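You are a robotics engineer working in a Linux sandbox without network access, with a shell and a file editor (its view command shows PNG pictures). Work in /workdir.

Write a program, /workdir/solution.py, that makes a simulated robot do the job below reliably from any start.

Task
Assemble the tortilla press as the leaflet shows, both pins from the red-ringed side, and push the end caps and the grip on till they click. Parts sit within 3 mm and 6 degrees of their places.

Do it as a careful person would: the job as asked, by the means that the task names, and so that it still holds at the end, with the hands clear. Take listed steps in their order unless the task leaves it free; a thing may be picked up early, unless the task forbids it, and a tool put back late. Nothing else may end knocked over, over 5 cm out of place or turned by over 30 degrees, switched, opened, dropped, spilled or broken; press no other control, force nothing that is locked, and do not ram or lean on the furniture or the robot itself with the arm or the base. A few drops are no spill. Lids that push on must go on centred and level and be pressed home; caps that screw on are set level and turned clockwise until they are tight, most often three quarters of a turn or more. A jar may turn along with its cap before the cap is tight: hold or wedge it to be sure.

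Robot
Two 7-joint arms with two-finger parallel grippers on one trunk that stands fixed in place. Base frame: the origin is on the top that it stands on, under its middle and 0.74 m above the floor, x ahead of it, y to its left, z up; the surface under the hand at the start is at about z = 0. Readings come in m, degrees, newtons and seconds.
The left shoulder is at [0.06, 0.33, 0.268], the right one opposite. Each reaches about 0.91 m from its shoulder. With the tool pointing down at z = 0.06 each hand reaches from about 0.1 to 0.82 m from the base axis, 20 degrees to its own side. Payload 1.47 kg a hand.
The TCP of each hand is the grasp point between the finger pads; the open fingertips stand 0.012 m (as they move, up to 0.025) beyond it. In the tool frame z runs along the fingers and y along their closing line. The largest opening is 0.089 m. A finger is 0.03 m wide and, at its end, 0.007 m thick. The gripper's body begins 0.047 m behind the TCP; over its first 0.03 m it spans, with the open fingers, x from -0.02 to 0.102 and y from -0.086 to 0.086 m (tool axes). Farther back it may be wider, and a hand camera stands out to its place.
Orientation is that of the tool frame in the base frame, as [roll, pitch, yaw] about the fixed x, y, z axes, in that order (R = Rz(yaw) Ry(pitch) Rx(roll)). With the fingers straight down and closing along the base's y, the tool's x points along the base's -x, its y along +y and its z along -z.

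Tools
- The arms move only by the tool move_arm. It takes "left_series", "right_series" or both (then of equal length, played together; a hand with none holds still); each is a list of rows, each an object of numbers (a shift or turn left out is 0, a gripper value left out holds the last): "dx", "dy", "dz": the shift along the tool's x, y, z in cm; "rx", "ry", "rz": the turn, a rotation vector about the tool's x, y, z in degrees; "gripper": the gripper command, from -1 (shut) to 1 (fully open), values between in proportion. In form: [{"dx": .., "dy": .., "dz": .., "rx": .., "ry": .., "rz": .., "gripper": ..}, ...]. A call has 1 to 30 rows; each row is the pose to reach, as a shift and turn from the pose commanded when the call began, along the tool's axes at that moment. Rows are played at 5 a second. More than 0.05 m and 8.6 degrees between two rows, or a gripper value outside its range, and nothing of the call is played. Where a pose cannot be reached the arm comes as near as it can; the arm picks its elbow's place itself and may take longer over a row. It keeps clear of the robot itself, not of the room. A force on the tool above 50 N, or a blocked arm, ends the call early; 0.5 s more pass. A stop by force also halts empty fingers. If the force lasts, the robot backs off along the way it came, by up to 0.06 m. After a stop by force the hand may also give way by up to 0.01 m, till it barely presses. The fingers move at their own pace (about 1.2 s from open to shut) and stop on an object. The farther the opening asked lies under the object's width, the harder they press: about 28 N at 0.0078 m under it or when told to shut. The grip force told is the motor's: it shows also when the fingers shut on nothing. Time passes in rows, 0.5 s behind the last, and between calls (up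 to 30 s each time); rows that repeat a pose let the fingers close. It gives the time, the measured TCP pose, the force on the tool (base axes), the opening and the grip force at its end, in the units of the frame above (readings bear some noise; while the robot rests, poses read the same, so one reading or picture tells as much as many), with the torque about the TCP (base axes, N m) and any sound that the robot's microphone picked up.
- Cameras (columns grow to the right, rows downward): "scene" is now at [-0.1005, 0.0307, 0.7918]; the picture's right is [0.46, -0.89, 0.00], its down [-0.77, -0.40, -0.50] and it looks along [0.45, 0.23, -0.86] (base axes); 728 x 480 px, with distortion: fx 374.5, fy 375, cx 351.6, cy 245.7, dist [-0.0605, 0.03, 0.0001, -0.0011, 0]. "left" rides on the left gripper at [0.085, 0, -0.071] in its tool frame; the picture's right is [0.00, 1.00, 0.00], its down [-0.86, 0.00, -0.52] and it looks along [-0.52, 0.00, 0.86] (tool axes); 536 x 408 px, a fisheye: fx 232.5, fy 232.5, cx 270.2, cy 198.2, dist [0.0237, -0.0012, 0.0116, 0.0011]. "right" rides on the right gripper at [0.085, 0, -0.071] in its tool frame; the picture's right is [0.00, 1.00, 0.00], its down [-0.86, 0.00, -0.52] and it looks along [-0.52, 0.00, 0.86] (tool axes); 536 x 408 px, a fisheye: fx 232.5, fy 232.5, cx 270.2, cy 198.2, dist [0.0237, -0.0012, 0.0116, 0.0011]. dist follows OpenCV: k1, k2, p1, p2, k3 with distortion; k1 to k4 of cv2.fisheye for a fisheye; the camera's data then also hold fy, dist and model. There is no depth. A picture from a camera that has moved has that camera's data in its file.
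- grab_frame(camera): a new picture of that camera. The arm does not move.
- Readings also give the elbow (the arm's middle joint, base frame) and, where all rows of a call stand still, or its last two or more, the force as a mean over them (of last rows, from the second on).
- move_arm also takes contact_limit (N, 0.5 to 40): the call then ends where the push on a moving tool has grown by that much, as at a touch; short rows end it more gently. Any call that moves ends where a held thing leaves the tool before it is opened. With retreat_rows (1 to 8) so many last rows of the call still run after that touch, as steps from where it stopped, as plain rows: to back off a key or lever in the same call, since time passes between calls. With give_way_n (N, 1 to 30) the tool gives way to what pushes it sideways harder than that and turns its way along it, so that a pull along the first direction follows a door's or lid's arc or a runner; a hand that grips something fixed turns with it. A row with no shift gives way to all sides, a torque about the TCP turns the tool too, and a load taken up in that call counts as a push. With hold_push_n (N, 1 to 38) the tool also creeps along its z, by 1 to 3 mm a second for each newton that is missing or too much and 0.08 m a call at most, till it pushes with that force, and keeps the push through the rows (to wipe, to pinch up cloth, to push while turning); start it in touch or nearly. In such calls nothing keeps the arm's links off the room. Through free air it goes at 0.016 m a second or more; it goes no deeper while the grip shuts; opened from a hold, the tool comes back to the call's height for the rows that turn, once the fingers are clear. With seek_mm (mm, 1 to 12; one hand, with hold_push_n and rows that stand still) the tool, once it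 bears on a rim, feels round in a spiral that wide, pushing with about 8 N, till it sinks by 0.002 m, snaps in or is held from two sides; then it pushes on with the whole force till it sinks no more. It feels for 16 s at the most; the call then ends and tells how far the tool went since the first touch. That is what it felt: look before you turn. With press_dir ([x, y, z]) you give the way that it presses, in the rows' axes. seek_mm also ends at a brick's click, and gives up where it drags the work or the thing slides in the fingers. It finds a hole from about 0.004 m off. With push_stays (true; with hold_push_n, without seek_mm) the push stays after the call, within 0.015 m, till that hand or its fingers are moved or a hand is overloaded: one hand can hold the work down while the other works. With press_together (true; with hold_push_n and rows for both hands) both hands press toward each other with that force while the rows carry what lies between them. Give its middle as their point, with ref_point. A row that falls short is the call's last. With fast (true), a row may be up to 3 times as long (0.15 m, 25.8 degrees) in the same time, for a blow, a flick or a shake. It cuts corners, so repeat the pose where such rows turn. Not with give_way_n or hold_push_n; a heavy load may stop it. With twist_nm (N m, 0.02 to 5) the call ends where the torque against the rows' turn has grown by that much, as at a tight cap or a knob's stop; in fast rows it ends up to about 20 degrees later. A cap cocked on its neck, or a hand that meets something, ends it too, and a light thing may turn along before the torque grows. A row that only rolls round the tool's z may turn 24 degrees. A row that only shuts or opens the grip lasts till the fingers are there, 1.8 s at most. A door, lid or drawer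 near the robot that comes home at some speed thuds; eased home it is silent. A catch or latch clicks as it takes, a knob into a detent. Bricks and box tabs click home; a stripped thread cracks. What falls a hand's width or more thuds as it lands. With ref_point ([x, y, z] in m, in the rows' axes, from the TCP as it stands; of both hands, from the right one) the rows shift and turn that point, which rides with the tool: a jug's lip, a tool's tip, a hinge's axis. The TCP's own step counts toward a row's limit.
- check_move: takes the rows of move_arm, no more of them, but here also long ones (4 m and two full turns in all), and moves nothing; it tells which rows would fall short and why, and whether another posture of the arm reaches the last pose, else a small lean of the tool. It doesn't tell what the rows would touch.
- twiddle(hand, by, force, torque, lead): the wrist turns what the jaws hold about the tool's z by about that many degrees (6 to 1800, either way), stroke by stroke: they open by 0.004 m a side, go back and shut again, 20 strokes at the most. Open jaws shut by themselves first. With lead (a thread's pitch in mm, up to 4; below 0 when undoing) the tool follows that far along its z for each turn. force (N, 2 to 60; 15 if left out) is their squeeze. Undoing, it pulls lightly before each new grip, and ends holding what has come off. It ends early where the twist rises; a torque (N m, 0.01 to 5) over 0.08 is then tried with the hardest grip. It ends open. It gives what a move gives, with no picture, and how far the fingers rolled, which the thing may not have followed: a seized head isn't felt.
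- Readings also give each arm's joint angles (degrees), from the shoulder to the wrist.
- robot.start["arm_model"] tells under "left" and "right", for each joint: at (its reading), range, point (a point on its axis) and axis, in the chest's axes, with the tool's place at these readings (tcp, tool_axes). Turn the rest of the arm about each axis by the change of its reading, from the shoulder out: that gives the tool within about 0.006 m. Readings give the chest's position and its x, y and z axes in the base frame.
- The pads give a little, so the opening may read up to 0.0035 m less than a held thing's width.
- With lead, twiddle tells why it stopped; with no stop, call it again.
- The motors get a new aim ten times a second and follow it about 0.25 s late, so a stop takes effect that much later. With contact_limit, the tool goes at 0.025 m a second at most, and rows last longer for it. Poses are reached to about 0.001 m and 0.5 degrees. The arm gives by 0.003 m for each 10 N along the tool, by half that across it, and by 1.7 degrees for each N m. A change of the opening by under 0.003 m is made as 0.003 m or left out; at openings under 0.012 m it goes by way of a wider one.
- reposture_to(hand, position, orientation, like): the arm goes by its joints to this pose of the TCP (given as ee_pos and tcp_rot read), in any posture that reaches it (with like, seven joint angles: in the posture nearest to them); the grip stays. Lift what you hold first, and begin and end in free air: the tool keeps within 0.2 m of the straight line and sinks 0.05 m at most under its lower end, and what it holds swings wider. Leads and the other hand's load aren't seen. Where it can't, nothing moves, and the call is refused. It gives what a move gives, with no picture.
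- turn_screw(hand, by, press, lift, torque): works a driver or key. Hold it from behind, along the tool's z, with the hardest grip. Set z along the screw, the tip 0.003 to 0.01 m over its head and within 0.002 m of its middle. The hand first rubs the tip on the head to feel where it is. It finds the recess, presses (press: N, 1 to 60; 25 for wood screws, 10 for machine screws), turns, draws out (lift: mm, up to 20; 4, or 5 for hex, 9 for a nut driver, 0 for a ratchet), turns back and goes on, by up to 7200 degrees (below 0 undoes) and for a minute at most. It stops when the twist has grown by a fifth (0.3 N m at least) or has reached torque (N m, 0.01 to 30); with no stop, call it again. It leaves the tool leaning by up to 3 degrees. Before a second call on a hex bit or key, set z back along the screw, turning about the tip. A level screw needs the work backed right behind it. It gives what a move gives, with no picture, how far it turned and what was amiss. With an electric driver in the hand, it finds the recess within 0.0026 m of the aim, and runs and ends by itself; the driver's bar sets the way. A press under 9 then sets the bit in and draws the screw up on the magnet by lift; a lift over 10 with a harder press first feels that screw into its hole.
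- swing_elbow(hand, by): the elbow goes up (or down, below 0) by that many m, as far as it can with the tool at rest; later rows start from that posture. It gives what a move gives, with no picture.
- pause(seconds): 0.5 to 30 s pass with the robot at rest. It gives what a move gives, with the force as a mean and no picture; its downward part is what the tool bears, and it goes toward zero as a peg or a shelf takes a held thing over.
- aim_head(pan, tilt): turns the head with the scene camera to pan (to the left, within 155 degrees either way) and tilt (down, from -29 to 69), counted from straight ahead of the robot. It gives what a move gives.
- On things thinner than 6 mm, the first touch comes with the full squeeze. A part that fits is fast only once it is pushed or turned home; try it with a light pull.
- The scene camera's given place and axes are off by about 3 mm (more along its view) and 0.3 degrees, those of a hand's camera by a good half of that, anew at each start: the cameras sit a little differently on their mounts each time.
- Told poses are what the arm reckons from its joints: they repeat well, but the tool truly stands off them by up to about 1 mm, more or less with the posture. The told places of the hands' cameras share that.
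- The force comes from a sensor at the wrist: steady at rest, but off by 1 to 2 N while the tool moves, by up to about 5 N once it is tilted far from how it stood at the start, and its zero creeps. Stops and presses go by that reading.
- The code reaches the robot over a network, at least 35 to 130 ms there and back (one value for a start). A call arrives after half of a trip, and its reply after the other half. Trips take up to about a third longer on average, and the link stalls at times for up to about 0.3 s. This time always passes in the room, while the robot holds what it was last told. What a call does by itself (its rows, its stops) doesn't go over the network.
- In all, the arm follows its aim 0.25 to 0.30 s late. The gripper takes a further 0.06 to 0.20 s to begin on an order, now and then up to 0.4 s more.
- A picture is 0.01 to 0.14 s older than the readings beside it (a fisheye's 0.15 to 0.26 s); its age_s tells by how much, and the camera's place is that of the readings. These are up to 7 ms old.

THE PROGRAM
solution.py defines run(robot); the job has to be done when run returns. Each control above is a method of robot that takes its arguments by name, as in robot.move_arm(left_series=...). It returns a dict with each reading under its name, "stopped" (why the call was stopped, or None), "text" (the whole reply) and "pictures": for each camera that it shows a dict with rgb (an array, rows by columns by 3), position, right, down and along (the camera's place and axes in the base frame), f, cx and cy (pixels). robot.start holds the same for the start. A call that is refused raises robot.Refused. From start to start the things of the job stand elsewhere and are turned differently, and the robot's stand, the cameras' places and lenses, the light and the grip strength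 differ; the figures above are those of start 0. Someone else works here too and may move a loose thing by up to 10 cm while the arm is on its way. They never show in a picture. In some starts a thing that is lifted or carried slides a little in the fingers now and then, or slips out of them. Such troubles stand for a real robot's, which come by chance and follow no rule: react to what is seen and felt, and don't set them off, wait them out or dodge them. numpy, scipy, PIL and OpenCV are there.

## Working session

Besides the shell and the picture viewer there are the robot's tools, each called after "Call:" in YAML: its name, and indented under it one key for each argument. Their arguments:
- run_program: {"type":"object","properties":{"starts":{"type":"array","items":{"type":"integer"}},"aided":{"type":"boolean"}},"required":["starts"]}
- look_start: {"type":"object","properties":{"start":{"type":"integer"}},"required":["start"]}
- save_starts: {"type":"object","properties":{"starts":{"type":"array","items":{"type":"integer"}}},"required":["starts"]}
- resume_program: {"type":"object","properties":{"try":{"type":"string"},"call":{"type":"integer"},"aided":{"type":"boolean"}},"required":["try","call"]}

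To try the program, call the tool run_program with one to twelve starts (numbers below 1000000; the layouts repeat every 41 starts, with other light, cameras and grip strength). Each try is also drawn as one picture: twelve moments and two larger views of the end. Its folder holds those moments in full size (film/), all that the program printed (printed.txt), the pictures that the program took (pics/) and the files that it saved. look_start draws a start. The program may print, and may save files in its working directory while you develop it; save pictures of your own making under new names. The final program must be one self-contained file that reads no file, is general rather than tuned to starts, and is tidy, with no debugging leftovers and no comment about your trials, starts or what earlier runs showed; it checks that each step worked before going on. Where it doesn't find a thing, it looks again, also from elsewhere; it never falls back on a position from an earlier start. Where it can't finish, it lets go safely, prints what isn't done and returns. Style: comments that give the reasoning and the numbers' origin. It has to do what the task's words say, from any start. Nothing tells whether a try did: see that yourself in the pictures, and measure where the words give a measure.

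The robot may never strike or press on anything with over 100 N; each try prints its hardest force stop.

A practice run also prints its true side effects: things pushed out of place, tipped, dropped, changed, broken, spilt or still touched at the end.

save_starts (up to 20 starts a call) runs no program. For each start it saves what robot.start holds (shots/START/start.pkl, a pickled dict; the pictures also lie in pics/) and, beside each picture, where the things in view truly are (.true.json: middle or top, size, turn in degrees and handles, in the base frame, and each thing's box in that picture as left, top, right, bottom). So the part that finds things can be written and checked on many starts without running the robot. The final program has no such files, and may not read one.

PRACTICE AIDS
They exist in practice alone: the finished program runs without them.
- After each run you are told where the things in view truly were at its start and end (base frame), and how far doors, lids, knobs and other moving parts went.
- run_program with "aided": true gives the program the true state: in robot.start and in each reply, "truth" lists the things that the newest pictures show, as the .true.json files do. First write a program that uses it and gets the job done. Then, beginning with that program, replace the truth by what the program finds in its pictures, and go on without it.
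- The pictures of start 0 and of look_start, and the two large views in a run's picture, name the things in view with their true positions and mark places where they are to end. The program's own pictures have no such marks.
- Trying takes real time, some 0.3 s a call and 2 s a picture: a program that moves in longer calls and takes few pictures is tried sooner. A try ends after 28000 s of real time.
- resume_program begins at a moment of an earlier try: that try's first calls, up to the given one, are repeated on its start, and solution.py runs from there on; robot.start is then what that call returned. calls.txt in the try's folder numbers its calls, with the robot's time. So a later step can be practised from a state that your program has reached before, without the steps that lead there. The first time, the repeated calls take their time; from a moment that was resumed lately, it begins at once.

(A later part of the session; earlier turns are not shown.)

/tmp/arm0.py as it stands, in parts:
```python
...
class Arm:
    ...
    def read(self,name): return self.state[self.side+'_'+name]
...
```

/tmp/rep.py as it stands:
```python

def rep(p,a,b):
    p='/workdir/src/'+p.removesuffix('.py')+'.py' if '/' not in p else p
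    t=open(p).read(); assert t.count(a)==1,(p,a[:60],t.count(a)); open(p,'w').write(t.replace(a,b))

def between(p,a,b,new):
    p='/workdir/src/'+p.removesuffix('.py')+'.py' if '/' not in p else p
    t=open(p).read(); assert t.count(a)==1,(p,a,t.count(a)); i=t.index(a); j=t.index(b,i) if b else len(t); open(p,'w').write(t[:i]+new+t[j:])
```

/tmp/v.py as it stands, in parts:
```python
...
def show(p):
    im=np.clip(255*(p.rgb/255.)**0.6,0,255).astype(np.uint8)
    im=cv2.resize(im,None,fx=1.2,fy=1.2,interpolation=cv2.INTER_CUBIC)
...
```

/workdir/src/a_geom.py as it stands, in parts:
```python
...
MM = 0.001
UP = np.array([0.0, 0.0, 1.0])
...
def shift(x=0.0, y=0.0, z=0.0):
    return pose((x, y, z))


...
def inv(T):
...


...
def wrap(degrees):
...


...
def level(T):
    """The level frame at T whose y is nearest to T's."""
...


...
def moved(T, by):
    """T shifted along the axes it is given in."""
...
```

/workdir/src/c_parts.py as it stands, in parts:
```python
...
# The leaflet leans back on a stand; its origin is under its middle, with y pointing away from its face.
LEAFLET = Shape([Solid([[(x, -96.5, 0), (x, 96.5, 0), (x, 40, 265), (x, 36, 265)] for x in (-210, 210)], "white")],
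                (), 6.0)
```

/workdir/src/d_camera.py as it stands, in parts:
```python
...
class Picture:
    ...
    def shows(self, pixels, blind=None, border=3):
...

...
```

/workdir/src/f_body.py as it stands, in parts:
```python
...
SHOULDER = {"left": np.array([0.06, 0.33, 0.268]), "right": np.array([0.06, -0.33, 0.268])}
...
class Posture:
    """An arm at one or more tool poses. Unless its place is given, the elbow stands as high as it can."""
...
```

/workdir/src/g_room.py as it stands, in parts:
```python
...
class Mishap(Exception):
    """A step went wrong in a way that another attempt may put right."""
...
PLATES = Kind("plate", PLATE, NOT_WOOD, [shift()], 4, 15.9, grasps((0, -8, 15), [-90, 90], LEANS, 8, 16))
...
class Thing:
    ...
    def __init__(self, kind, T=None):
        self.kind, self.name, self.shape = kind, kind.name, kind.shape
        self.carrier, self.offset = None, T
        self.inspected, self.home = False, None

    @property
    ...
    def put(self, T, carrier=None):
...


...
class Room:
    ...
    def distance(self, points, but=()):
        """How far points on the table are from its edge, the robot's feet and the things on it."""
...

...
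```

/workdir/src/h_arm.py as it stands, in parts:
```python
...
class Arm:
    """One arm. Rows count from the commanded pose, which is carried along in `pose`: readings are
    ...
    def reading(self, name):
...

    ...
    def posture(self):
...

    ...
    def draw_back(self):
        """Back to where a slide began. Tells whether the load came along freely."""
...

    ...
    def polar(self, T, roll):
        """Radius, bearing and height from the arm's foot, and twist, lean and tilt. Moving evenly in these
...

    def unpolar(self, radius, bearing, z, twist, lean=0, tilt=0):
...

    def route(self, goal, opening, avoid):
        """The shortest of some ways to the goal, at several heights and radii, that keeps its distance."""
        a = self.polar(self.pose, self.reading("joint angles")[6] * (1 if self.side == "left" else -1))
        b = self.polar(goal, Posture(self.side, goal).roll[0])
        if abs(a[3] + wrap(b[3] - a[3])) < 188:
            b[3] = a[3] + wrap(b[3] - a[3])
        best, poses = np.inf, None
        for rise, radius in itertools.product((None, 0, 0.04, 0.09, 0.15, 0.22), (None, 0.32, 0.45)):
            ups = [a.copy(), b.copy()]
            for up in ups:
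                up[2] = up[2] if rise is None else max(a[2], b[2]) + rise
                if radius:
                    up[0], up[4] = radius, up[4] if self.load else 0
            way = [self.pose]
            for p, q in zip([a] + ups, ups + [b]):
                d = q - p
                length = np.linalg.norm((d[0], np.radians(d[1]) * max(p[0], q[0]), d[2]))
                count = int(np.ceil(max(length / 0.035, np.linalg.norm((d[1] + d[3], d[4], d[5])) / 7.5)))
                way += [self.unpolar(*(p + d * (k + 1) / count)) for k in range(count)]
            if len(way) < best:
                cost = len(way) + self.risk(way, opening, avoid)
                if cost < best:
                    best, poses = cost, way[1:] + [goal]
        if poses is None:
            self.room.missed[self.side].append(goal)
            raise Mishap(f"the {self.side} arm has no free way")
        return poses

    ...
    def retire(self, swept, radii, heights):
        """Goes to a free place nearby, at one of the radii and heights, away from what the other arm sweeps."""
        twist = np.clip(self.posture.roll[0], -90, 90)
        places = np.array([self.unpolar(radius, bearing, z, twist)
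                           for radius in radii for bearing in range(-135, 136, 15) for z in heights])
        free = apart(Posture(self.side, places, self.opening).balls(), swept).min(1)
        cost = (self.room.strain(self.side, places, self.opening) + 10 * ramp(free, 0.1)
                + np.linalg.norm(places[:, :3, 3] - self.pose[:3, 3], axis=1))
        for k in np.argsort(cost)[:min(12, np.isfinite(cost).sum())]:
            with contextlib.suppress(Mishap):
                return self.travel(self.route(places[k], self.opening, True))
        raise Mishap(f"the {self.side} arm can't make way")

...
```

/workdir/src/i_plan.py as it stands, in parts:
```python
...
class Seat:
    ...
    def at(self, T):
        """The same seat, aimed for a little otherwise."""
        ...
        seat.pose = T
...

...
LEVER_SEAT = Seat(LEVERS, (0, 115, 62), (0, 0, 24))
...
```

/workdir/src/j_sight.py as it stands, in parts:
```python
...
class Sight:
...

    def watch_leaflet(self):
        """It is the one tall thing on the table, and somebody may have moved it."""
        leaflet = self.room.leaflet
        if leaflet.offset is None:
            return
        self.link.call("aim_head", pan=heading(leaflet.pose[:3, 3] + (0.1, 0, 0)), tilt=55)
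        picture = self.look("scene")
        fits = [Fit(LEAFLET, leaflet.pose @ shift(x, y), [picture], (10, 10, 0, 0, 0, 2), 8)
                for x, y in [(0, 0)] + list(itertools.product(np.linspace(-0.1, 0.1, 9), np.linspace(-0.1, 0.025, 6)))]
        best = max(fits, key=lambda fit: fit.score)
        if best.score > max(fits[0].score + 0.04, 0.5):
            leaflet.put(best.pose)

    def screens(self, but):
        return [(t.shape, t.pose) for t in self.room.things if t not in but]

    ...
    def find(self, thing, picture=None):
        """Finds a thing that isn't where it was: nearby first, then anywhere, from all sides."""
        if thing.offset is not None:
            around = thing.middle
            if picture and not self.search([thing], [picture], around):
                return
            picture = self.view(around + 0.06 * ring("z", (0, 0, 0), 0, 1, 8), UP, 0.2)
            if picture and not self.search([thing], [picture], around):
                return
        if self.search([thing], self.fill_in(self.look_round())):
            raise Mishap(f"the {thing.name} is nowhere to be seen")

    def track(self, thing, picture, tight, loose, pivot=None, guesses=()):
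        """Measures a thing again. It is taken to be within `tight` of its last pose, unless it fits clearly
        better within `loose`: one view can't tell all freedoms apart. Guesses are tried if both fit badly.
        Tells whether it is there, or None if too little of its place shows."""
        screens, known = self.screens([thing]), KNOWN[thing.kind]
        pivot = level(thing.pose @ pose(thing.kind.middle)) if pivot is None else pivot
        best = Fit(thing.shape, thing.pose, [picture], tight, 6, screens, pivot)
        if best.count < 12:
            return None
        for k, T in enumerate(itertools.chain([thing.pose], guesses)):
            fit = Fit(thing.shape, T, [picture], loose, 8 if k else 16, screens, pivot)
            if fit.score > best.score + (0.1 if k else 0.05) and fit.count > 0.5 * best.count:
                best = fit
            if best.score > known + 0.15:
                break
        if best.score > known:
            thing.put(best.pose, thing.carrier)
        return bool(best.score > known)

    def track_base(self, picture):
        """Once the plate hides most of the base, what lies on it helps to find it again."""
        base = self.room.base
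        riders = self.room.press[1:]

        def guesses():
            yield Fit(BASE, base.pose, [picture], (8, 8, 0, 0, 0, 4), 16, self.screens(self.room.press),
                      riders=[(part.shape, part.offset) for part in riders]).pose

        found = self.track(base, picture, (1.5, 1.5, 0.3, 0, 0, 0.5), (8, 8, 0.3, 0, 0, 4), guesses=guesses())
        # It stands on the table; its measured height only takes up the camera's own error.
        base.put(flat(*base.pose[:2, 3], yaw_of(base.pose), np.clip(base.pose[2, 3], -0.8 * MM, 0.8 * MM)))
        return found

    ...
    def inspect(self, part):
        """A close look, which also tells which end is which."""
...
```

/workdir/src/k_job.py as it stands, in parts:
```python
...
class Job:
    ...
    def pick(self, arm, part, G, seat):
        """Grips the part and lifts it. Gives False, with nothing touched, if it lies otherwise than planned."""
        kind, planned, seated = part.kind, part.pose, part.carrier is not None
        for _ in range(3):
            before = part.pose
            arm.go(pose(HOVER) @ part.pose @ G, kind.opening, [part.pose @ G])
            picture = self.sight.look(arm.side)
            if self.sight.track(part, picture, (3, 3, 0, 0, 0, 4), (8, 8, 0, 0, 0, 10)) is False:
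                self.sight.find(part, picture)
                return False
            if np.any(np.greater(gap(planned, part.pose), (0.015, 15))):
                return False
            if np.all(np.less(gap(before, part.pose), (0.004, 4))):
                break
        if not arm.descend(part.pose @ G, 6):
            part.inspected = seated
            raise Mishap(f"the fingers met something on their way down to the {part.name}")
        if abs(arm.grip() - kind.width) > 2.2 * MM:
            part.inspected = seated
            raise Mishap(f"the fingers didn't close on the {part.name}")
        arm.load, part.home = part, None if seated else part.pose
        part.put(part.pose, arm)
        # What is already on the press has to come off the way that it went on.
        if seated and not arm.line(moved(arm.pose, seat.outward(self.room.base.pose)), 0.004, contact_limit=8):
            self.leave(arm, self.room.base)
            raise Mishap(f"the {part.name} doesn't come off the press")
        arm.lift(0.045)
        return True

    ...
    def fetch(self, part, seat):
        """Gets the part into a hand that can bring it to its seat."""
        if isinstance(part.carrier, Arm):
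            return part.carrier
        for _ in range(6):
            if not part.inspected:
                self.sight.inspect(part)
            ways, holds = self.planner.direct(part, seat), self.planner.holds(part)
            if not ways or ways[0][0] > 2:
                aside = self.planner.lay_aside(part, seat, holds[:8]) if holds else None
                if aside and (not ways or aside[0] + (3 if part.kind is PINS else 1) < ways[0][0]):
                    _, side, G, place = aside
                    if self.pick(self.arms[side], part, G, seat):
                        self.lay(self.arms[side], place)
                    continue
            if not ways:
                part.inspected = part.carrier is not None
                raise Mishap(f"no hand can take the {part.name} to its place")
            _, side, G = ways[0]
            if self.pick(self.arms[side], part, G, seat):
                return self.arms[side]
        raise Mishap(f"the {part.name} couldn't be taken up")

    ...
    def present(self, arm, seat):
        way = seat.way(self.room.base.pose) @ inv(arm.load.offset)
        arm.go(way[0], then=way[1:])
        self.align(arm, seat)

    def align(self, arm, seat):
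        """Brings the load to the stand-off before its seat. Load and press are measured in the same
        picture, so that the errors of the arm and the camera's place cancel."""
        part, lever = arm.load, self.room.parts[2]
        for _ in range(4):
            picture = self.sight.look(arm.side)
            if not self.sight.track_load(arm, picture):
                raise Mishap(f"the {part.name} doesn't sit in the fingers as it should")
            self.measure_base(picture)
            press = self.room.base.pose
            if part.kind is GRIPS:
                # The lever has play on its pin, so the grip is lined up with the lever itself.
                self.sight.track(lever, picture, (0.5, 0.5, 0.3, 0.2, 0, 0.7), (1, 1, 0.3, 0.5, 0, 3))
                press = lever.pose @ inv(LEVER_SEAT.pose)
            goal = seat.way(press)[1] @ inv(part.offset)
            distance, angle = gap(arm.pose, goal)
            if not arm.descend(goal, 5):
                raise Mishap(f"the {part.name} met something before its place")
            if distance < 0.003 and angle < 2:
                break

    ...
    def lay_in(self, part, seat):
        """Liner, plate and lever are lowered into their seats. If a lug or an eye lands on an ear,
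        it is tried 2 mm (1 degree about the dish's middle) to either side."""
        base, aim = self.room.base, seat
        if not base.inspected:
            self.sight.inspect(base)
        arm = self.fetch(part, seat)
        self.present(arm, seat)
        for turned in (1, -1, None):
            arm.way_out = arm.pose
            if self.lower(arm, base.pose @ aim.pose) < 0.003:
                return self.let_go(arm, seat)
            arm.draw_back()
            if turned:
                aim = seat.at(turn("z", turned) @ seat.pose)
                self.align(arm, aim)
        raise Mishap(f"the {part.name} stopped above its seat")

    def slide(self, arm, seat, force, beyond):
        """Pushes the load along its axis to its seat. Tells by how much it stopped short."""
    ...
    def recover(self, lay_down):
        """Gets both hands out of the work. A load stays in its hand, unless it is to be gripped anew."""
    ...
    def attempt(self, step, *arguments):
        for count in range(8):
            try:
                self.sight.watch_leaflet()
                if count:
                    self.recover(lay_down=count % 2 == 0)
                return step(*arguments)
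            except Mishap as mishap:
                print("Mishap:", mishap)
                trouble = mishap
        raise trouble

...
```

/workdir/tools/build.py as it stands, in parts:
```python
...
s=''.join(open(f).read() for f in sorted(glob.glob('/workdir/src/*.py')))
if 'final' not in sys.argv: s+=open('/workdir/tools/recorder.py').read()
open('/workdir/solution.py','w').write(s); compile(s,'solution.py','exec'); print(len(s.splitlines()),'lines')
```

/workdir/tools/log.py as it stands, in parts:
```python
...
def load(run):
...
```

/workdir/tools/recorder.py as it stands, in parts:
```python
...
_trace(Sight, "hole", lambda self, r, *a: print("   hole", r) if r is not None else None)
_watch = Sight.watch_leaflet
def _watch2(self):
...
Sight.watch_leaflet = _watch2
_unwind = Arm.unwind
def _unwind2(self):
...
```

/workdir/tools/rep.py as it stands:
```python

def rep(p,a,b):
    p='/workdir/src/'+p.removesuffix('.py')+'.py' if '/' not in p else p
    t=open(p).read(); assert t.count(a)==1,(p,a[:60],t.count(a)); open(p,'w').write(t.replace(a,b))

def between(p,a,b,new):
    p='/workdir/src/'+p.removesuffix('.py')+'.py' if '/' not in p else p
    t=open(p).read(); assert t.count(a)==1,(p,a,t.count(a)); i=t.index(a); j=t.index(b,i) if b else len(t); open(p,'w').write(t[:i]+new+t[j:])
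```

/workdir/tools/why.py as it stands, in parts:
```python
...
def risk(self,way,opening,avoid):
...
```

```bash
cd /workdir && cat tools/leaf.py && cat src/e_search.py && cat tools/why.py tools/log.py tools/show.py
```

```text
"""Gaps between hand balls and the true leaflet along all calls; those where it moved."""
import sys; sys.path.insert(0,'/workdir/tools')
from held import *
def things(r):
    t=r.get('truth'); return (t.get('things') if isinstance(t,dict) else t) or []
def leaf(r):
    l=[x for x in things(r) if x['name']=='leaflet']; return l[0] if l else None
def P(r,side): return pose(r[side+'_ee_pos'],Rotation.from_euler('xyz',r[side+'_tcp_rot'],True).as_matrix())
BOX=Shape([box((-210,210),(-96.5,96.5),(0,265),'white')],(),50)
rows=[]
for d in sorted(sum([glob.glob(f'/workdir/runs/{int(r):03d}_*') for r in sys.argv[1:]],[])):
    run=d.split('/')[-1].replace('_start',':'); L=pickle.load(open(d+'/log.pkl','rb')); C=calls(L); last={}; l0=None
    for i,(n,kw,r) in enumerate(C):
        l1=leaf(r)
        if n=='move_arm' and l0 and l1:
            side='left' if 'left_series' in kw else 'right'
            T0=last[side]; W=[T0@pose(np.array([x['dx'],x['dy'],x['dz']])/100,from_rotvec(np.radians([x['rx'],x['ry'],x['rz']]))) for x in kw[side+'_series']]
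            m,rad=Posture(side,W,r[side+'_opening']).balls(); F=flat(*l0['centre'][:2],l0['yaw'])
            q=apply(inv(F),m); g=LEAFLET.distance(q,rad+0.1)-rad; b=BOX.distance(q,rad+0.1)-rad
            mv=np.subtract(l1['centre'],l0['centre'])[:2]; k=np.unravel_index(g.argmin(),g.shape)
            rows.append((g.min(),b.min(),np.linalg.norm(mv),f"{run} #{i} {side[0]} w={r[side+'_opening']*1000:.0f} gap {g.min()*1000:.0f} ball {k[1]} row {k[0]}/{len(W)} at {np.round(q[k]*1000)} box {b.min()*1000:.0f} moved {np.round(mv*1000)} hand went {np.round((W[-1]-T0)[:2,3]*1000)} {r.get('stopped') or ''}"[:170]))
        for side in SHOULDER:
            if side+'_ee_pos' in r: last[side]=P(r,side)
        l0=l1 or l0
print(l0)
for r in rows:
    if r[2]>0.0025: print('MOVED',r[3])
for r in sorted(rows)[:8]: print(r[3])
for r in sorted(rows,key=lambda r:r[1])[:4]: print('B',r[3])


# ----------------------------------------------------------------------------
# Searching: the pictures are laid onto the table and compared with each thing's footprint
# ----------------------------------------------------------------------------

NOT_WOOD, RED, BLACK = range(3)


class Plan:
    """What the pictures show of a level plane, seen from above. `frame` is its middle."""

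    def __init__(self, pictures, frame, half, cell=3 * MM, screens=()):
        self.frame, self.cell = frame, cell
        x, y = np.meshgrid(*(np.arange(-int(h / cell), int(h / cell) + 1) * cell for h in half))
        self.points = apply(frame, np.stack([x, y, 0 * x], -1))
        total, weights = np.zeros(x.shape + (3,), np.float32), np.zeros(x.shape, np.float32)
        bodies = [apply(T, solid.corners) for shape, T in screens for solid in shape.solids]
        for picture in pictures:
            pixels = picture.project(self.points)
            # The picture that has the most pixels for a spot decides it almost alone.
            weight = picture.density(self.points, UP) ** 3 * picture.shows(pixels, picture.covered(bodies))
            total += weight[..., None] * picture.sample(picture.colours, pixels)
            weights += weight
        self.seen, self.density = weights > 0, np.cbrt(weights)
        self.colours = total / np.maximum(weights, 1e-30)[..., None]

    def footprint(self, shape, T, size, tone=None):
        """The cells that a shape at T covers, in a square round the plan's origin."""
        mask = np.zeros((2 * size + 1,) * 2, np.uint8)
        for solid in shape.solids:
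            if tone in (None, solid.tone):
                corners = apply(T, solid.corners)[:, :2] / self.cell + size
                cv2.fillConvexPoly(mask, cv2.convexHull(np.round(16 * corners).astype(np.int32)), 1, shift=4)
        return mask

    def matches(self, shape, middle, channel, allowed, count, step):
        """The likeliest places of a shape's middle: where its colour fills its footprint and not the fringe
        around it. Gives (score, x, y, yaws), with the better yaws first."""
        size = int(np.linalg.norm(shape.corners - middle, axis=1).max() / self.cell) + 6
        yaws, scores = np.arange(0, 360, step), []
        for yaw in yaws:
            inside = self.footprint(shape, turn("z", yaw) @ pose(-middle), size, "red" if channel == RED else None)
            fringe = cv2.dilate(inside, np.ones((9, 9), np.uint8)) - cv2.dilate(inside, np.ones((3, 3), np.uint8))
            kernel = (inside / inside.sum() - fringe / fringe.sum()).astype(np.float32)
            scores.append(cv2.filter2D(self.colours[..., channel], -1, kernel, borderType=cv2.BORDER_CONSTANT))
        scores = np.array(scores)
        best, found = np.where(allowed, scores.max(0), -1), []
        for _ in range(count):
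            row, column = np.unravel_index(best.argmax(), best.shape)
            by_yaw = scores[:, row, column]
            peaks = np.flatnonzero((by_yaw >= np.roll(by_yaw, 1)) & (by_yaw >= np.roll(by_yaw, -1)))
            found.append((float(best[row, column]), *self.points[row, column, :2],
                          yaws[peaks[np.argsort(-by_yaw[peaks])]] + yaw_of(self.frame)))
            apart = max(0.02, 0.5 * (shape.high - shape.low)[:2].min())
            best[np.linalg.norm(self.points - self.points[row, column], axis=-1) < apart] = -1
        return found


def best_run(values):
    """The stretch of values with the largest sum."""
    sums = np.r_[0, np.cumsum(values)]
    end = np.argmax(sums - np.minimum.accumulate(sums))
    return slice(np.argmin(sums[:end + 1]), end)


class Table:
    """The top: the rectangle that holds the most wood and the least of anything else."""

    def __init__(self, pictures):
        plan = Plan(pictures, shift(0.3, 0, 0), (1.2, 1.2), 6 * MM)
        # Things on the table hide much of it, so what isn't wood counts for less.
        votes = np.where(plan.seen, np.where(plan.colours[..., NOT_WOOD] < 0.3, 1.0, -0.25), -0.01)
        middle, most = len(votes) // 2, -np.inf
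        for angle in range(90):
            turned = cv2.warpAffine(votes, cv2.getRotationMatrix2D((middle, middle), angle, 1), votes.shape,
                                    borderValue=-1)
            rows = slice(middle - 40, middle + 40)
            for _ in range(3):
                columns = best_run(turned[rows].sum(0))
                rows = best_run(turned[:, columns].sum(1))
            if turned[rows, columns].sum() > most:
                most = turned[rows, columns].sum()
                ends = (np.array([[columns.start, rows.start], [columns.stop, rows.stop]]) - middle - 0.5) * plan.cell
                self.frame = plan.frame @ turn("z", angle) @ shift(*ends.mean(0))
                self.half = (ends[1] - ends[0]) / 2

    def inside(self, points):
        """How far the points are from the nearest edge (below 0 beyond it)."""
        return np.min(self.half - np.abs(apply(inv(self.frame), points)[..., :2]), -1)

    def face(self, leaflet):
        """Turns the frame's y to the wall, which is behind the leaflet."""
        quarters = round(wrap(yaw_of(leaflet) - yaw_of(self.frame)) / 90)
        self.frame, self.half = self.frame @ turn("z", 90 * quarters), np.roll(self.half, quarters)

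    def from_wall(self, points):
        return self.half[1] - apply(inv(self.frame), points)[..., 1]


def find_leaflet(pictures, table):
    """Its lower edge is the only long straight border of the wood inside the table."""
    plan = Plan(pictures, table.frame, table.half, 5 * MM)
    strip, fits = Shape([box((-210, 210), (-25, 25), (0, 1), "white")], (), 500), []
    for score, x, y, yaws in plan.matches(strip, 0 * UP, NOT_WOOD, table.inside(plan.points) > 0.09, 4, 3):
        for yaw in (yaws[0], yaws[0] + 180):
            T = flat(x, y, yaw) @ shift(0, 0.072, 0)
            if T[:2, 1] @ (x, y) > 0:
                fits.append(Fit(LEAFLET, T, pictures, (20, 20, 0, 0, 0, 5), 16))
                fits[-1].score *= score
    return max(fits, key=lambda fit: fit.score)
"""why.py RUN:start [nth]: why a route failed."""
import sys; sys.path.insert(0,'/workdir/tools')
from replay import *
ns,job,fr=replay(sys.argv[1],'no free way',nth=int(sys.argv[2]) if len(sys.argv)>2 else 1); globals().update({k:v for k,v in ns.items() if k not in("print","__name__")})
f=fr['route']; arm=f['self']; room=job.room; print(list(fr)[3:],'a',f['a'],'b',f['b'],'avoid',f['avoid'],'load',arm.load and arm.load.name)
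def parts(way):
    post=Posture(arm.side,way,f['opening']); m,r=post.balls(); out={}
    for t in room.standing: out[t.name]=np.minimum(out.get(t.name,9),(t.shape.distance(apply(inv(t.pose),m),r+0.05)-r).min(1))
    out['pole']=(POLE.distance(m,r+0.05)-r).min(1); out['wall']=(room.table.from_wall(m)-r).min(1)
    out['beside']=(np.maximum(room.table.inside(m[:,:HAND_BALLS]),m[:,:HAND_BALLS,2]-room.BESIDE)-r[:HAND_BALLS]).min(1)
    for s in SHOULDER: out['col'+s[0]]=(COLUMN.distance(m[:,:HAND_BALLS]-SHOULDER[s]*(1,1,0),r[:HAND_BALLS]+0.05)-r[:HAND_BALLS]).min(1)
    out['shoulder']=(np.linalg.norm(m-SHOULDER[OTHER[arm.side]],axis=-1)-r-0.127).min(1)
    out['other']=apart(post.balls(),arm.other.posture.balls())[:,0]-0.02 if f['avoid'] else np.ones(len(way)); out['slack']=post.slack(); out['all']=room.clearance(post,load=arm.load)
    return out
old=Arm.risk
def risk(self,way,opening,avoid):
    o=parts(way); print(len(way),' '.join(f"{k}:{v.min()*1000:.0f}@{v.argmin()}({v[0]*1000:.0f},{v[-1]*1000:.0f})" for k,v in o.items() if v.min()<0.008)); return old(self,way,opening,avoid)
Arm.risk=risk; Mishap.__init__=lambda s,t:None
try: arm.route(f['goal'],f['opening'],f['avoid'])
except Mishap: pass
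import pickle,sys,glob,cv2,numpy as np
def load(run):
    a,_,b=str(run).partition(':')
    d=glob.glob(f'/workdir/runs/{int(a):03d}_'+(f'start{b}' if b else '*'))[0]
    L=pickle.load(open(d+'/log.pkl','rb'))
    for _,_,r in L:
        for p in (r.get('pictures') or {}).values():
            if isinstance(p['rgb'],bytes): p['rgb']=cv2.imdecode(np.frombuffer(p['rgb'],np.uint8),1)
    return L
def calls(L): return [x for x in L if x[0] not in('track','note')]
if __name__=='__main__':
    C=calls(load(sys.argv[1]))
    for i in range(int(sys.argv[2]),min(len(C),int(sys.argv[3])+1)):
        n,kw,r=C[i]
        side='left' if 'left_series' in kw or kw.get('hand')=='left' else 'right'
        if n=='move_arm':
            rows=kw[side+'_series']; l=rows[-1]
            print(i,side[0],len(rows),[round(v,2) for v in l.values()],{k:v for k,v in kw.items() if 'series' not in k},'->',r.get(side+'_ee_pos'),r.get(side+'_tcp_rot'),'w',r.get(side+'_opening'),r.get(side+'_grasp_force'),'F',r.get(side+'_wrist_force'),r.get('time_s'),(r.get('stopped') or '')[:60],r.get('heard') or '', r.get(side+'_joint angles') if len(sys.argv)>4 else '')
        else: print(i,n,kw)
"""show.py RUN[:start] focusname zoom n n ... : overlay of the tracked things at these calls"""
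import sys,glob; sys.path.insert(0,'/workdir/tools')
from log import *
for f in sorted(glob.glob('/workdir/src/*.py')): exec(open(f).read())
SH={k.name:k.shape for k in (BASES,LINERS,PLATES,LEVERS,PINS,CAPS,GRIPS)}
def panel(L,n,focus,half,size=420,draw=True,at=None):
    C=calls(L); data=list(C[n][2]['pictures'].values())[-1]
    tr=[x[1] for x in L if x[0]=='track' and x[1]['n']==n]
    pic=Picture(data,tr[0]['frame'] if tr else None)
    f=[t for t in tr if t['name']==focus]
    c=pic.project(apply(f[-1]['after'],at if at is not None else (SH[focus].low+SH[focus].high)/2)) if f else np.array([pic.width/2,pic.height/2])
    if not f: half=max(half,204)
    z=size/(2*half); M=np.array([[z,0,-z*(c[0]-half)],[0,z,-z*(c[1]-half)]])
    im=cv2.warpAffine(pic.rgb,M,(size,size),flags=cv2.INTER_CUBIC)
    for t in tr if draw else []:
        e=Edges(pic,SH[t['name']],t['after'],2)
        for u in e.pixels@M[:,:2].T+M[:,2]: cv2.circle(im,(int(round(u[0])),int(round(u[1]))),1,(0,255,0) if t['name']==focus else (0,160,255),-1)
    cv2.putText(im,str(n),(5,18),0,0.6,(255,255,0),2)
    return im
if __name__=='__main__':
    L=load(sys.argv[1]); ims=[panel(L,int(n.strip('r')),sys.argv[2],float(sys.argv[3]),draw='r' not in n) for n in sys.argv[4:]]
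    while len(ims)%3 and len(ims)>3: ims.append(0*ims[0])
    cv2.imwrite('/tmp/show.png',np.vstack([np.hstack(ims[i:i+3]) for i in range(0,len(ims),3)])[...,::-1])
```

```bash
cd /workdir && python3 - <<'E'
exec(open('/workdir/tools/rep.py').read())
rep('c_parts','[[(x, -96.5, 0), (x, 96.5, 0), (x, 40, 265), (x, 36, 265)] for x in (-210, 210)]','[[(x, -94, 0), (x, 96.5, 0), (x, 58, 265), (x, 54, 265)] for x in (-210, 210)]')
rep('e_search','shift(0, 0.072, 0)','shift(0, 0.069, 0)')
between('j_sight','    def watch_leaflet','    def screens','')
rep('k_job','                self.sight.watch_leaflet()\n','')
between('/workdir/tools/recorder.py','_watch = Sight.watch_leaflet','_unwind = Arm.unwind','')

# retire: not behind the pole
rep('h_arm','''        twist = np.clip(self.posture.roll[0], -90, 90)
        places = np.array([self.unpolar(radius, bearing, z, twist)
                           for radius in radii for bearing in range(-135, 136, 15) for z in heights])
''','''        twist, outward = np.clip(self.posture.roll[0], -90, 90), np.sign(SHOULDER[self.side][1])
        # Farther inward than 60 degrees, the hand would be shut in behind the camera's pole.
        places = np.array([self.unpolar(radius, outward * bearing, z, twist)
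                           for radius in radii for bearing in range(-60, 136, 15) for z in heights])
''')
between('h_arm','    def route(self','    def risk','''    def detours(self, a, b):
        """Pairs of stations between two poses (as in `polar`): at several heights and radii, then at random."""
        for rise, radius in itertools.product((None, 0, 0.04, 0.09, 0.15, 0.22), (None, 0.32, 0.45)):
            ups = [a.copy(), b.copy()]
            for up in ups:
                up[2] = up[2] if rise is None else max(a[2], b[2]) + rise
                if radius:
                    up[0], up[4] = radius, up[4] if self.load else 0
            yield ups
        chance = np.random.default_rng(0)
        while True:
            ups = a + np.sort(chance.random((2, 6)), 0) * (b - a)
            ups[:, 0], ups[:, 2] = chance.uniform(0.2, 0.55, 2), max(a[2], b[2]) + chance.uniform(0, 0.2, 2)
            yield list(ups + chance.normal(0, (0, 10, 0, 20, 10, 0), (2, 6)))

    def route(self, goal, opening, avoid):
        """The shortest of some ways to the goal that keep their distance."""
        a = self.polar(self.pose, self.reading("joint angles")[6] * (1 if self.side == "left" else -1))
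        b = self.polar(goal, Posture(self.side, goal).roll[0])
        if abs(a[3] + wrap(b[3] - a[3])) < 188:
            b[3] = a[3] + wrap(b[3] - a[3])
        best, poses = np.inf, None
        for tried, ups in enumerate(itertools.islice(self.detours(a, b), 300)):
            if tried >= 18 and best < 100 + tried / 3:
                break
            way = [self.pose]
            for p, q in zip([a] + ups, ups + [b]):
                d = q - p
                length = np.linalg.norm((d[0], np.radians(d[1]) * max(p[0], q[0]), d[2]))
                count = int(np.ceil(max(length / 0.035, np.linalg.norm((d[1] + d[3], d[4], d[5])) / 7.5)))
                way += [self.unpolar(*(p + d * (k + 1) / count)) for k in range(count)]
            if len(way) < best:
                cost = len(way) + self.risk(way, opening, avoid)
                if cost < best:
                    best, poses = cost, way[1:] + [goal]
        if poses is None:
            self.room.missed[self.side].append(goal)
            raise Mishap(f"the {self.side} arm has no free way")
        return poses

''')

# fetch: a part that was only being laid aside
rep('k_job','''        if isinstance(part.carrier, Arm):
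            return part.carrier
        for _ in range(6):
''','''        if isinstance(part.carrier, Arm):
            if part.bound:
                return part.carrier
            self.recover(lay_down=True)
        for _ in range(6):
''')
rep('k_job','''            if self.pick(self.arms[side], part, G, seat):
                return self.arms[side]
''','''            if self.pick(self.arms[side], part, G, seat):
                part.bound = True
                return self.arms[side]
''')
rep('k_job','''        arm.load, part.home = part, None if seated else part.pose
''','''        arm.load, part.bound, part.home = part, False, None if seated else part.pose
''')
rep('g_room','''        self.inspected, self.home = False, None
''','''        # Whether it was seen from close by; whether it is on its way to its seat; where it was taken from.
        self.inspected, self.bound, self.home = False, False, None
''')
rep('k_job','''        if not base.inspected:
            self.sight.inspect(base)
''','''        if not base.inspected:
            self.recover(lay_down=True)
            self.sight.inspect(base)
''')
rep('j_sight','''        if thing.offset is not None:
            around = thing.middle
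''','''        thing.inspected = False
        if thing.offset is not None:
            around = thing.middle
''')
E
grep -n "inspected" src/*.py | wc -l; grep -h "track base" runs/0{17,18,19,20}_*/trace.txt | grep -v True | head -30
```

```text
12
   #64 track base False 0.47/0.47 n=310 d=(0.0 0.0 0.0 | 0.0 0.0 0.0)
   #70 track base False 0.46/0.46 n=313 d=(0.0 0.0 0.0 | 0.0 0.0 0.0)
   #87 track base False 0.46/0.46 n=311 d=(0.0 0.0 0.0 | 0.0 0.0 0.0)
   #93 track base False 0.47/0.47 n=311 d=(0.0 0.0 0.0 | 0.0 0.0 0.0)
   #110 track base False 0.48/0.48 n=311 d=(0.0 0.0 0.0 | 0.0 0.0 0.0)
   #116 track base False 0.46/0.47 n=313 d=(0.0 0.0 0.0 | 0.0 0.0 0.0)
   #133 track base False 0.47/0.48 n=311 d=(0.0 0.0 0.0 | 0.0 0.0 0.0)
   #139 track base False 0.47/0.47 n=313 d=(0.0 0.0 0.0 | 0.0 0.0 0.0)
   #38 track base False 0.27/0.38 n=66 d=(0.0 0.0 0.0 | 0.0 0.0 0.0)
   #54 track base False 0.27/0.38 n=67 d=(0.0 0.0 0.0 | 0.0 0.0 0.0)
   #57 track base False 0.25/0.34 n=65 d=(0.0 0.0 0.0 | 0.0 0.0 0.0)
   #87 track base False 0.24/0.43 n=68 d=(0.0 0.0 0.0 | 0.0 0.0 0.0)
   #14 track base False 0.05/1.00 n=1 d=(0.0 0.0 0.0 | 0.0 0.0 0.0)
   #19 track base False 0.02/1.00 n=1 d=(0.0 0.0 0.0 | 0.0 0.0 0.0)
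   #50 track base False 0.24/0.34 n=332 d=(0.0 0.0 0.0 | 0.0 0.0 0.0)
   #132 track base False 0.47/0.47 n=515 d=(0.0 0.0 0.0 | 0.0 0.0 0.0)
   #138 track base False 0.47/0.47 n=511 d=(0.0 0.0 0.0 | 0.0 0.0 0.0)
   #145 track base False 0.48/0.48 n=509 d=(0.0 0.0 0.0 | 0.0 0.0 0.0)
   #152 track base False 0.48/0.48 n=512 d=(0.0 0.0 0.0 | 0.0 0.0 0.0)
   #159 track base False 0.49/0.49 n=502 d=(0.0 0.0 0.0 | 0.0 0.0 0.0)
   #17 track base None 1.00 n=6 d=(0.0 0.0 0.0 | 0.0 0.0 0.0)
   #41 track base False 0.47/0.50/0.54/0.50 n=93 d=(0.0 0.0 0.0 | 0.0 0.0 0.0)
   #84 track base False 0.06/0.09/0.08/0.10 n=302 d=(0.0 0.0 0.0 | 0.0 0.0 0.0)
   #22 track base None 0.96 n=7 d=(0.0 0.0 0.0 | 0.0 0.0 0.0)
   #19 track base None 0.97 n=7 d=(0.0 0.0 0.0 | 0.0 0.0 0.0)
   #21 track base False 0.08/0.17/0.17/0.18 n=105 d=(0.0 0.0 0.0 | 0.0 0.0 0.0)
   #91 track base False 0.08/0.10/0.09/0.11 n=302 d=(0.0 0.0 0.0 | 0.0 0.0 0.0)
   #102 track base False 0.12/0.17/0.13/0.17 n=317 d=(0.0 0.0 0.0 | 0.0 0.0 0.0)
   #23 track base None 0.00 n=0 d=(0.0 0.0 0.0 | 0.0 0.0 0.0)
   #25 track base None 0.00 n=0 d=(0.0 0.0 0.0 | 0.0 0.0 0.0)
```

```bash
cd /workdir && sed -n 60,194p src/d_camera.py
```

```text
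    def cover(self, bodies):
        self.blind = self.covered(bodies)

    def cover_balls(self, middles, radii):
        eye, rims = self.frame[:3, 3], []
        angles = np.linspace(0, 2 * np.pi, 16, endpoint=False)[:, None]
        for middle, radius in zip(middles, radii):
            ray = unit(middle - eye)
            spread = np.arcsin(min(radius / np.linalg.norm(middle - eye), 0.8))
            if np.arccos(ray @ self.frame[:3, 2]) - spread < 1.15:
                u = unit(np.cross(ray, self.frame[:3, 0] + 0.37 * self.frame[:3, 1]))
                rims.append(eye + ray + np.tan(spread) * (np.cos(angles) * u + np.sin(angles) * np.cross(ray, u)))
        self.cover(rims)

    def project(self, points):
        x, y, z = np.moveaxis((points - self.frame[:3, 3]) @ self.frame[:3, :3], -1, 0)
        k = self.dist
        if self.fisheye:
            r = np.maximum(np.hypot(x, y), 1e-12)
            t = np.minimum(np.arctan2(r, z), 1.6)
            t2 = t * t
            s = t * (1 + t2 * (k[0] + t2 * (k[1] + t2 * (k[2] + t2 * k[3])))) / r
            return np.stack([x * s, y * s], -1) * self.focal + self.centre
        z = np.maximum(z, 0.3 * np.hypot(x, y) + 1e-9)
        x, y = x / z, y / z
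        r2 = x * x + y * y
        s = 1 + r2 * (k[0] + r2 * (k[1] + r2 * k[4]))
        return np.stack([x * s + 2 * k[2] * x * y + k[3] * (r2 + 2 * x * x),
                         y * s + k[2] * (r2 + 2 * y * y) + 2 * k[3] * x * y], -1) * self.focal + self.centre

    def density(self, points, normal):
        """About how many pixels the picture has for a square millimetre of a face at each point."""
        rays = self.frame[:3, 3] - points
        return (self.focal[0] * MM) ** 2 * np.maximum(rays @ normal, 0) / np.linalg.norm(rays, axis=-1) ** 3

    def shows(self, pixels, blind=None, border=3):
        blind = self.blind if blind is None else blind
        u, v = np.round(np.moveaxis(pixels, -1, 0)).astype(int)
        inside = (u >= border) & (v >= border) & (u < self.width - border) & (v < self.height - border)
        return inside & ~blind[np.clip(v, 0, self.height - 1), np.clip(u, 0, self.width - 1)]

    @staticmethod
    def sample(image, pixels):
        grid = pixels.reshape(len(pixels), -1, 2).astype(np.float32)
        values = cv2.remap(image, grid, None, cv2.INTER_LINEAR, borderMode=cv2.BORDER_REPLICATE)
        return values.reshape(pixels.shape[:-1] + image.shape[2:])


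class Edges:
    """The edges of a shape at pose T @ offset that show in a picture, with the picture's edges near each."""

    def __init__(self, picture, shape, T, reach, screens=(), offset=np.eye(4)):
        self.picture = picture
        eye, T = picture.frame[:3, 3], T @ offset
        index, outline = shape.edges_from(apply(inv(T), eye))
        points = apply(T, shape.points[index])
        pixels = picture.project(points)
        along = picture.project(points + 1e-4 * shape.tangents[index] @ T[:3, :3].T) - pixels
        keep = picture.shows(pixels)
        for other, place in screens:
            keep &= ~other.hides(apply(inv(place), eye), apply(inv(place), points), skin=-0.6 * MM)
        self.index, self.pixels, along = index[keep], pixels[keep], along[keep]
        self.points = apply(offset, shape.points[self.index])
        # A sample counts by the picture length it stands for, up to 3 pixels.
        span = np.linalg.norm(along, axis=1) / 1e-4 * shape.length[self.index]
        self.weight = np.minimum(span / 3, 1) * np.where(outline[keep], 1.0, 0.6) * shape.trust[self.index]
        along = unit(along)
        self.normals = np.stack([-along[:, 1], along[:, 0]], 1)
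        self.offsets = self.strength = np.zeros((len(self.index), 1))
        if len(self.index):
            self.search(along, reach)

    def search(self, along, reach):
        steps = np.arange(-2 * reach - 2, 2 * reach + 3) * 0.5
        grid = (self.pixels[:, None, None] + steps[None, :, None, None] * self.normals[:, None, None]
                + np.array([-1.0, 0.0, 1.0])[None, None, :, None] * along[:, None, None])
        profile = self.picture.sample(self.picture.tones, grid).mean(2)
        slope = np.linalg.norm(profile[:, 2:] - profile[:, :-2], axis=2)
        slope /= 20 + 0.8 * profile[:, 1:-1, 0].mean(1, keepdims=True)
        a, b, c = slope[:, :-2], slope[:, 1:-1], slope[:, 2:]
        peaks = np.where((b > a) & (b >= c), b, 0)
        places = steps[2:-2] + 0.25 * (c - a) / np.maximum(2 * b - a - c, 1e-9) * (peaks > 0)
        best = np.argsort(-peaks, axis=1)[:, :4]
        self.offsets = np.take_along_axis(places, best, 1)
        # Grain and the seams of the wood stay under 2 % a pixel; 12 % is a clear edge.
        self.strength = np.clip((np.take_along_axis(peaks, best, 1) - 0.02) / 0.10, 0, 1.5)

    def miss(self, T):
        return np.sum((self.picture.project(apply(T, self.points)) - self.pixels) * self.normals, 1)

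    def pull(self, T, blur):
        """Per sample: how far (pixels) the nearby edges pull, how surely, and how well one matches."""
        away = self.offsets - self.miss(T)[:, None]
        match = self.strength * np.exp(-0.5 * (away / blur) ** 2)
        total = match.sum(1)
        return np.sum(match * away, 1) / np.maximum(total, 1e-9), self.weight * total / (total + 0.15), total


class Fit:
    """The pose near T at which a shape's edges match the pictures best.

    spread tells how far the pose may be off along and about the axes of the pivot (mm, degrees; 0 holds it),
    reach how far to look for edges (pixels). Screens (shape, pose) hide edges; riders (shape, offset) move
    along and count too. score is the share of the expected edges that were found, count their amount."""

    def __init__(self, shape, T, pictures, spread, reach=8, screens=(), pivot=None, riders=()):
        pivot = level(T) if pivot is None else pivot
        spread = np.array(spread, float) * ([MM] * 3 + [np.pi / 180] * 3)
        basis, held, bodies = np.diag(spread)[:, spread > 0], inv(pivot) @ T, [(shape, np.eye(4)), *riders]

        def place(x):
            return pivot @ pose(basis[:3] @ x, from_rotvec(basis[3:] @ x)) @ held

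        def edges_near(T, reach):
            return [Edges(picture, own, T, reach, [*screens, *((s, T @ o) for s, o in bodies if o is not offset)], offset)
                    for picture in pictures for own, offset in bodies]

        x = np.zeros(basis.shape[1])
        for blur in [b for b in (8, 5, 3, 2) if b <= reach / 2] + [1.2, 0.7]:
            seen = edges_near(T, int(max(3, 2.2 * blur)))
            for _ in range(4):
                normal, push, nudged = np.eye(len(x)), -x, [place(x + d) for d in 1e-3 * np.eye(len(x))]
                for edges in seen:
                    away, weight, _ = edges.pull(T, blur)
                    here = edges.miss(T)
                    slope = np.stack([edges.miss(other) - here for other in nudged], 1) / 1e-3
                    # Neighbouring samples err alike, so each counts as if it were 2 pixels off.
                    weighted = slope.T * weight / max(blur, 2.0) ** 2
                    normal, push = normal + weighted @ slope, push + weighted @ away
                x = x + np.linalg.solve(normal, push)
                T = place(x)
        self.pose, seen = T, edges_near(T, 3)
        self.count = sum(e.weight.sum() for e in seen)
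        self.score = sum(e.weight @ np.minimum(e.pull(T, 0.9)[2], 1) for e in seen) / max(self.count, 1e-9)
```

```bash
cd /workdir && python3 - <<'E'
exec(open('/workdir/tools/rep.py').read())
rep('j_sight','''    def track(self, thing, picture, tight, loose, pivot=None, guesses=()):''','''    def track(self, thing, picture, tight, loose, pivot=None, guesses=(), doubt=1):''')
rep('j_sight','''        Tells whether it is there, or None if too little of its place shows."""''','''        Tells whether it is there, or None if too little of its place shows or a poor score exceeds `doubt`."""''')
rep('j_sight','''        if best.score > known:
            thing.put(best.pose, thing.carrier)
        return bool(best.score > known)
''','''        if best.score > known:
            thing.put(best.pose, thing.carrier)
            return True
        return None if best.score > doubt else False
''')
rep('j_sight','''        found = self.track(base, picture, (1.5, 1.5, 0.3, 0, 0, 0.5), (8, 8, 0.3, 0, 0, 4), guesses=guesses())
''','''        # A plate held over it shades the few edges that still show. A base that has moved scores under 0.2.
        shaded = any(arm.load and arm.load.kind is PLATES for arm in self.arms.values())
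        found = self.track(base, picture, (1.5, 1.5, 0.3, 0, 0, 0.5), (8, 8, 0.3, 0, 0, 4), guesses=guesses(),
                           doubt=0.3 if shaded else 1)
''')
rep('k_job','''                self.sight.track(lever, picture, (0.5, 0.5, 0.3, 0.2, 0, 0.7), (1, 1, 0.3, 0.5, 0, 3))
                press = lever.pose @ inv(LEVER_SEAT.pose)
''','''                lever.put(press @ moved(level(lever.offset), (LEVER_SEAT.pose - lever.offset)[:3, 3] * UP), self.room.base)
                self.sight.track(lever, picture, (0.5, 0.5, 0, 0, 0, 0.7), (1, 1, 0, 0, 0, 3))
                press = lever.pose @ inv(LEVER_SEAT.pose)
''')
rep('k_job','''        self.align(arm, seat)
        if self.slide(arm, seat, 10, -0.006) > 0.012:
            raise Mishap("the grip didn't go onto the lever")
''','''        # The spigot's taper catches the grip from 2 mm off; if it doesn't, the grip is tried all round that.
        for across, up in ((0, 0), (0, 2.5), (0, -2.5), (2.5, 1), (-2.5, 1), (0, 5)):
            aim = seat.at(shift(across * MM, 0, up * MM) @ seat.pose)
            self.align(arm, aim)
            if self.slide(arm, aim, 8, -0.045) < 0.05:
                break
            arm.draw_back()
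        else:
            raise Mishap("the grip didn't go onto the lever")
        if self.slide(arm, seat, 10, -0.006) > 0.012:
            raise Mishap("the grip sticks on the lever")
''')
E
grep -h -A14 "present . *right\|present left" runs/020_start18/trace.txt | tail -30; grep -h "track lever" runs/0{18,19,20}_*/trace.txt | grep -v held | awk '{print $4,$5,$7,$8,$9,$10,$11,$12,$13}' | tail -40
```

```text
   #304 track cap held True 0.94/0.99 n=26 d=(-0.1 -0.0 -0.2 | 0.0 0.0 -0.0)
   #304 track base True 0.86/0.86 n=127 d=(0.9 -0.1 -0.0 | 0.0 0.0 0.2)
   #305 t=548.3 l lim=5 F=[-0.1, -0.8, -0.6] w=0.0208 
   #306 track cap held True 0.95/0.98 n=22 d=(-0.1 -0.0 -0.2 | -0.0 0.0 -0.0)
   #306 track base True 0.91/0.90 n=120 d=(-0.3 0.2 -0.1 | 0.0 0.0 0.1)
   #307 t=549.9 l lim=5 F=[-0.2, -0.7, -0.5] w=0.0208 
   #308 t=551.9 l lim=5 F=[1.0, 1.8, 0.3] w=0.0208 
   short by 0.7
   #309 track pin True 0.61/0.95 n=63 d=(4.8 -0.2 -0.3 | 0.0 0.0 0.2)
   #312 track base True 0.88/0.88 n=201 d=(0.1 -0.1 -0.1 | 0.0 0.0 -0.0)
   #312 track cap True 1.00/1.00 n=25 d=(0.5 0.1 -0.1 | 0.0 0.0 0.0)
   seated cap True (0.5 0.1 -0.1 | 0.0 0.0 0.0)
   leaflet moved (47.2 0.9 0.0 | 0.0 0.0 -0.3)
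#314 t=556.1 click_cap pin cap
--
#330 t=587.1 present left
   #332 track grip held True 0.98/1.00 n=72 d=(-0.8 -0.1 0.5 | -0.0 0.3 -0.1)
   #332 track base True 0.87/0.87 n=168 d=(0.3 -0.0 0.1 | 0.0 0.0 0.1)
   #332 track lever True 0.54/0.35 n=91 d=(-1.2 -0.5 0.0 | 0.0 -0.0 0.6)
   #333 t=596.6 l lim=5 F=[0.3, -0.8, -0.2] w=0.0227 
   #334 track grip held True 0.99/1.00 n=72 d=(-0.2 -0.0 -0.0 | -0.0 0.2 -0.0)
   #334 track base True 0.86/0.86 n=183 d=(0.1 -0.4 0.1 | 0.0 0.0 -0.1)
   #334 track lever True 0.46/0.50 n=78 d=(-0.1 -0.5 0.0 | 0.0 0.0 0.1)
   #335 t=598.2 l lim=5 F=[0.3, -0.8, -0.2] w=0.0227 
   #337 track base True 0.76/0.42 n=169 d=(2.4 0.4 -0.1 | 0.0 0.0 0.0)
   #338 t=605.7 r lim=6 F=[-0.6, 0.1, 0.3] w=0.0359 
   #341 track grip held True 1.00/1.00 n=72 d=(-0.1 0.0 -0.1 | -0.0 0.1 -0.0)
   #341 track base True 0.83/0.83 n=164 d=(-2.1 -0.2 0.1 | 0.0 0.0 0.0)
   #341 track lever True 0.47/0.50 n=80 d=(0.1 -0.3 0.0 | 0.0 -0.0 -0.1)
   #342 t=609.5 l lim=5 F=[0.2, -0.8, -0.1] w=0.0227 
True 0.52/0.54 d=(0.5 0.0 -0.0 | -0.0 0.0 -0.3)
True 0.48/0.48 d=(-0.5 -0.0 0.0 | 0.0 -0.0 0.2)
True 0.54/0.56 d=(0.4 0.1 -0.0 | -0.0 0.0 -0.2)
True 0.49/0.50 d=(-0.3 -0.1 0.0 | 0.0 -0.0 0.2)
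True 0.53/0.56 d=(0.4 0.1 -0.0 | -0.0 0.0 -0.2)
True 0.97/0.97 d=(-1.7 0.7 0.0 | 0.0 0.0 0.0)
True 0.88/0.88 d=(0.2 0.8 -0.3 | 0.0 0.0 0.0)
True 0.61/0.68 d=(-2.0 -1.7 0.3 | 0.2 -0.0 0.9)
True 0.49/0.49 d=(0.1 -0.2 0.0 | 0.0 -0.0 -0.1)
True 0.48/0.48 d=(0.1 -0.1 0.0 | 0.0 -0.0 -0.0)
True 0.59/0.59 d=(-0.6 0.2 0.0 | 0.0 0.0 0.4)
True 0.47/0.50 d=(0.3 0.3 0.0 | 0.0 -0.0 -0.1)
True 0.49/0.49 d=(0.1 0.2 0.0 | 0.0 -0.0 -0.1)
True 0.68/0.68 d=(-0.8 0.1 0.0 | 0.0 0.0 0.4)
True 0.55/0.55 d=(0.1 0.0 0.0 | 0.0 -0.0 -0.0)
True 0.42/0.35 d=(0.1 -0.0 0.0 | 0.0 0.0 0.0)
True 0.95/0.95 d=(1.6 1.2 0.0 | 0.0 0.0 -0.2)
True 0.95/0.95 d=(0.6 0.6 0.0 | 0.0 0.0 -0.1)
True 0.55/0.55 d=(-0.8 -0.3 -0.1 | 0.0 0.0 0.2)
True 0.49/0.52 d=(-0.4 -0.2 -0.0 | -0.1 0.0 0.3)
True 0.63/0.67 d=(0.2 0.1 -0.0 | -0.1 0.0 -0.1)
True 0.53/0.55 d=(0.2 0.0 -0.0 | -0.0 0.0 -0.0)
True 0.64/0.69 d=(0.2 0.2 -0.0 | -0.0 0.0 -0.1)
True 0.59/0.59 d=(0.1 -0.0 -0.0 | -0.0 -0.0 0.0)
True 0.67/0.69 d=(0.2 0.2 -0.0 | -0.0 0.0 -0.1)
True 0.58/0.60 d=(0.1 -0.1 -0.0 | -0.0 0.0 -0.0)
True 0.70/0.72 d=(0.0 0.2 -0.0 | -0.0 0.0 -0.0)
True 0.60/0.60 d=(0.1 -0.0 -0.0 | -0.0 0.0 -0.0)
True 0.70/0.71 d=(0.1 0.1 -0.0 | -0.0 0.0 -0.0)
True 0.61/0.61 d=(-0.0 -0.1 -0.0 | -0.0 -0.0 0.0)
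True 0.71/0.71 d=(0.0 0.2 0.0 | 0.0 0.0 -0.0)
True 0.57/0.58 d=(-0.0 -0.0 -0.0 | -0.0 -0.0 0.1)
True 0.72/0.74 d=(0.2 0.2 0.0 | -0.0 0.0 -0.1)
True 0.60/0.60 d=(-0.0 -0.2 -0.0 | -0.0 -0.0 0.0)
True 0.72/0.74 d=(0.1 0.2 0.0 | 0.0 0.0 -0.1)
True 0.96/0.96 d=(0.7 0.6 0.0 | 0.0 0.0 -0.1)
True 0.80/0.80 d=(-0.8 0.3 -0.3 | 0.0 0.0 0.4)
True 0.48/0.51 d=(-0.5 -0.3 -0.0 | -0.0 0.0 0.2)
True 0.65/0.68 d=(0.5 -0.4 -0.1 | -0.2 -0.0 -0.3)
True 0.68/0.71 d=(0.1 0.1 -0.0 | -0.1 0.0 -0.0)
```

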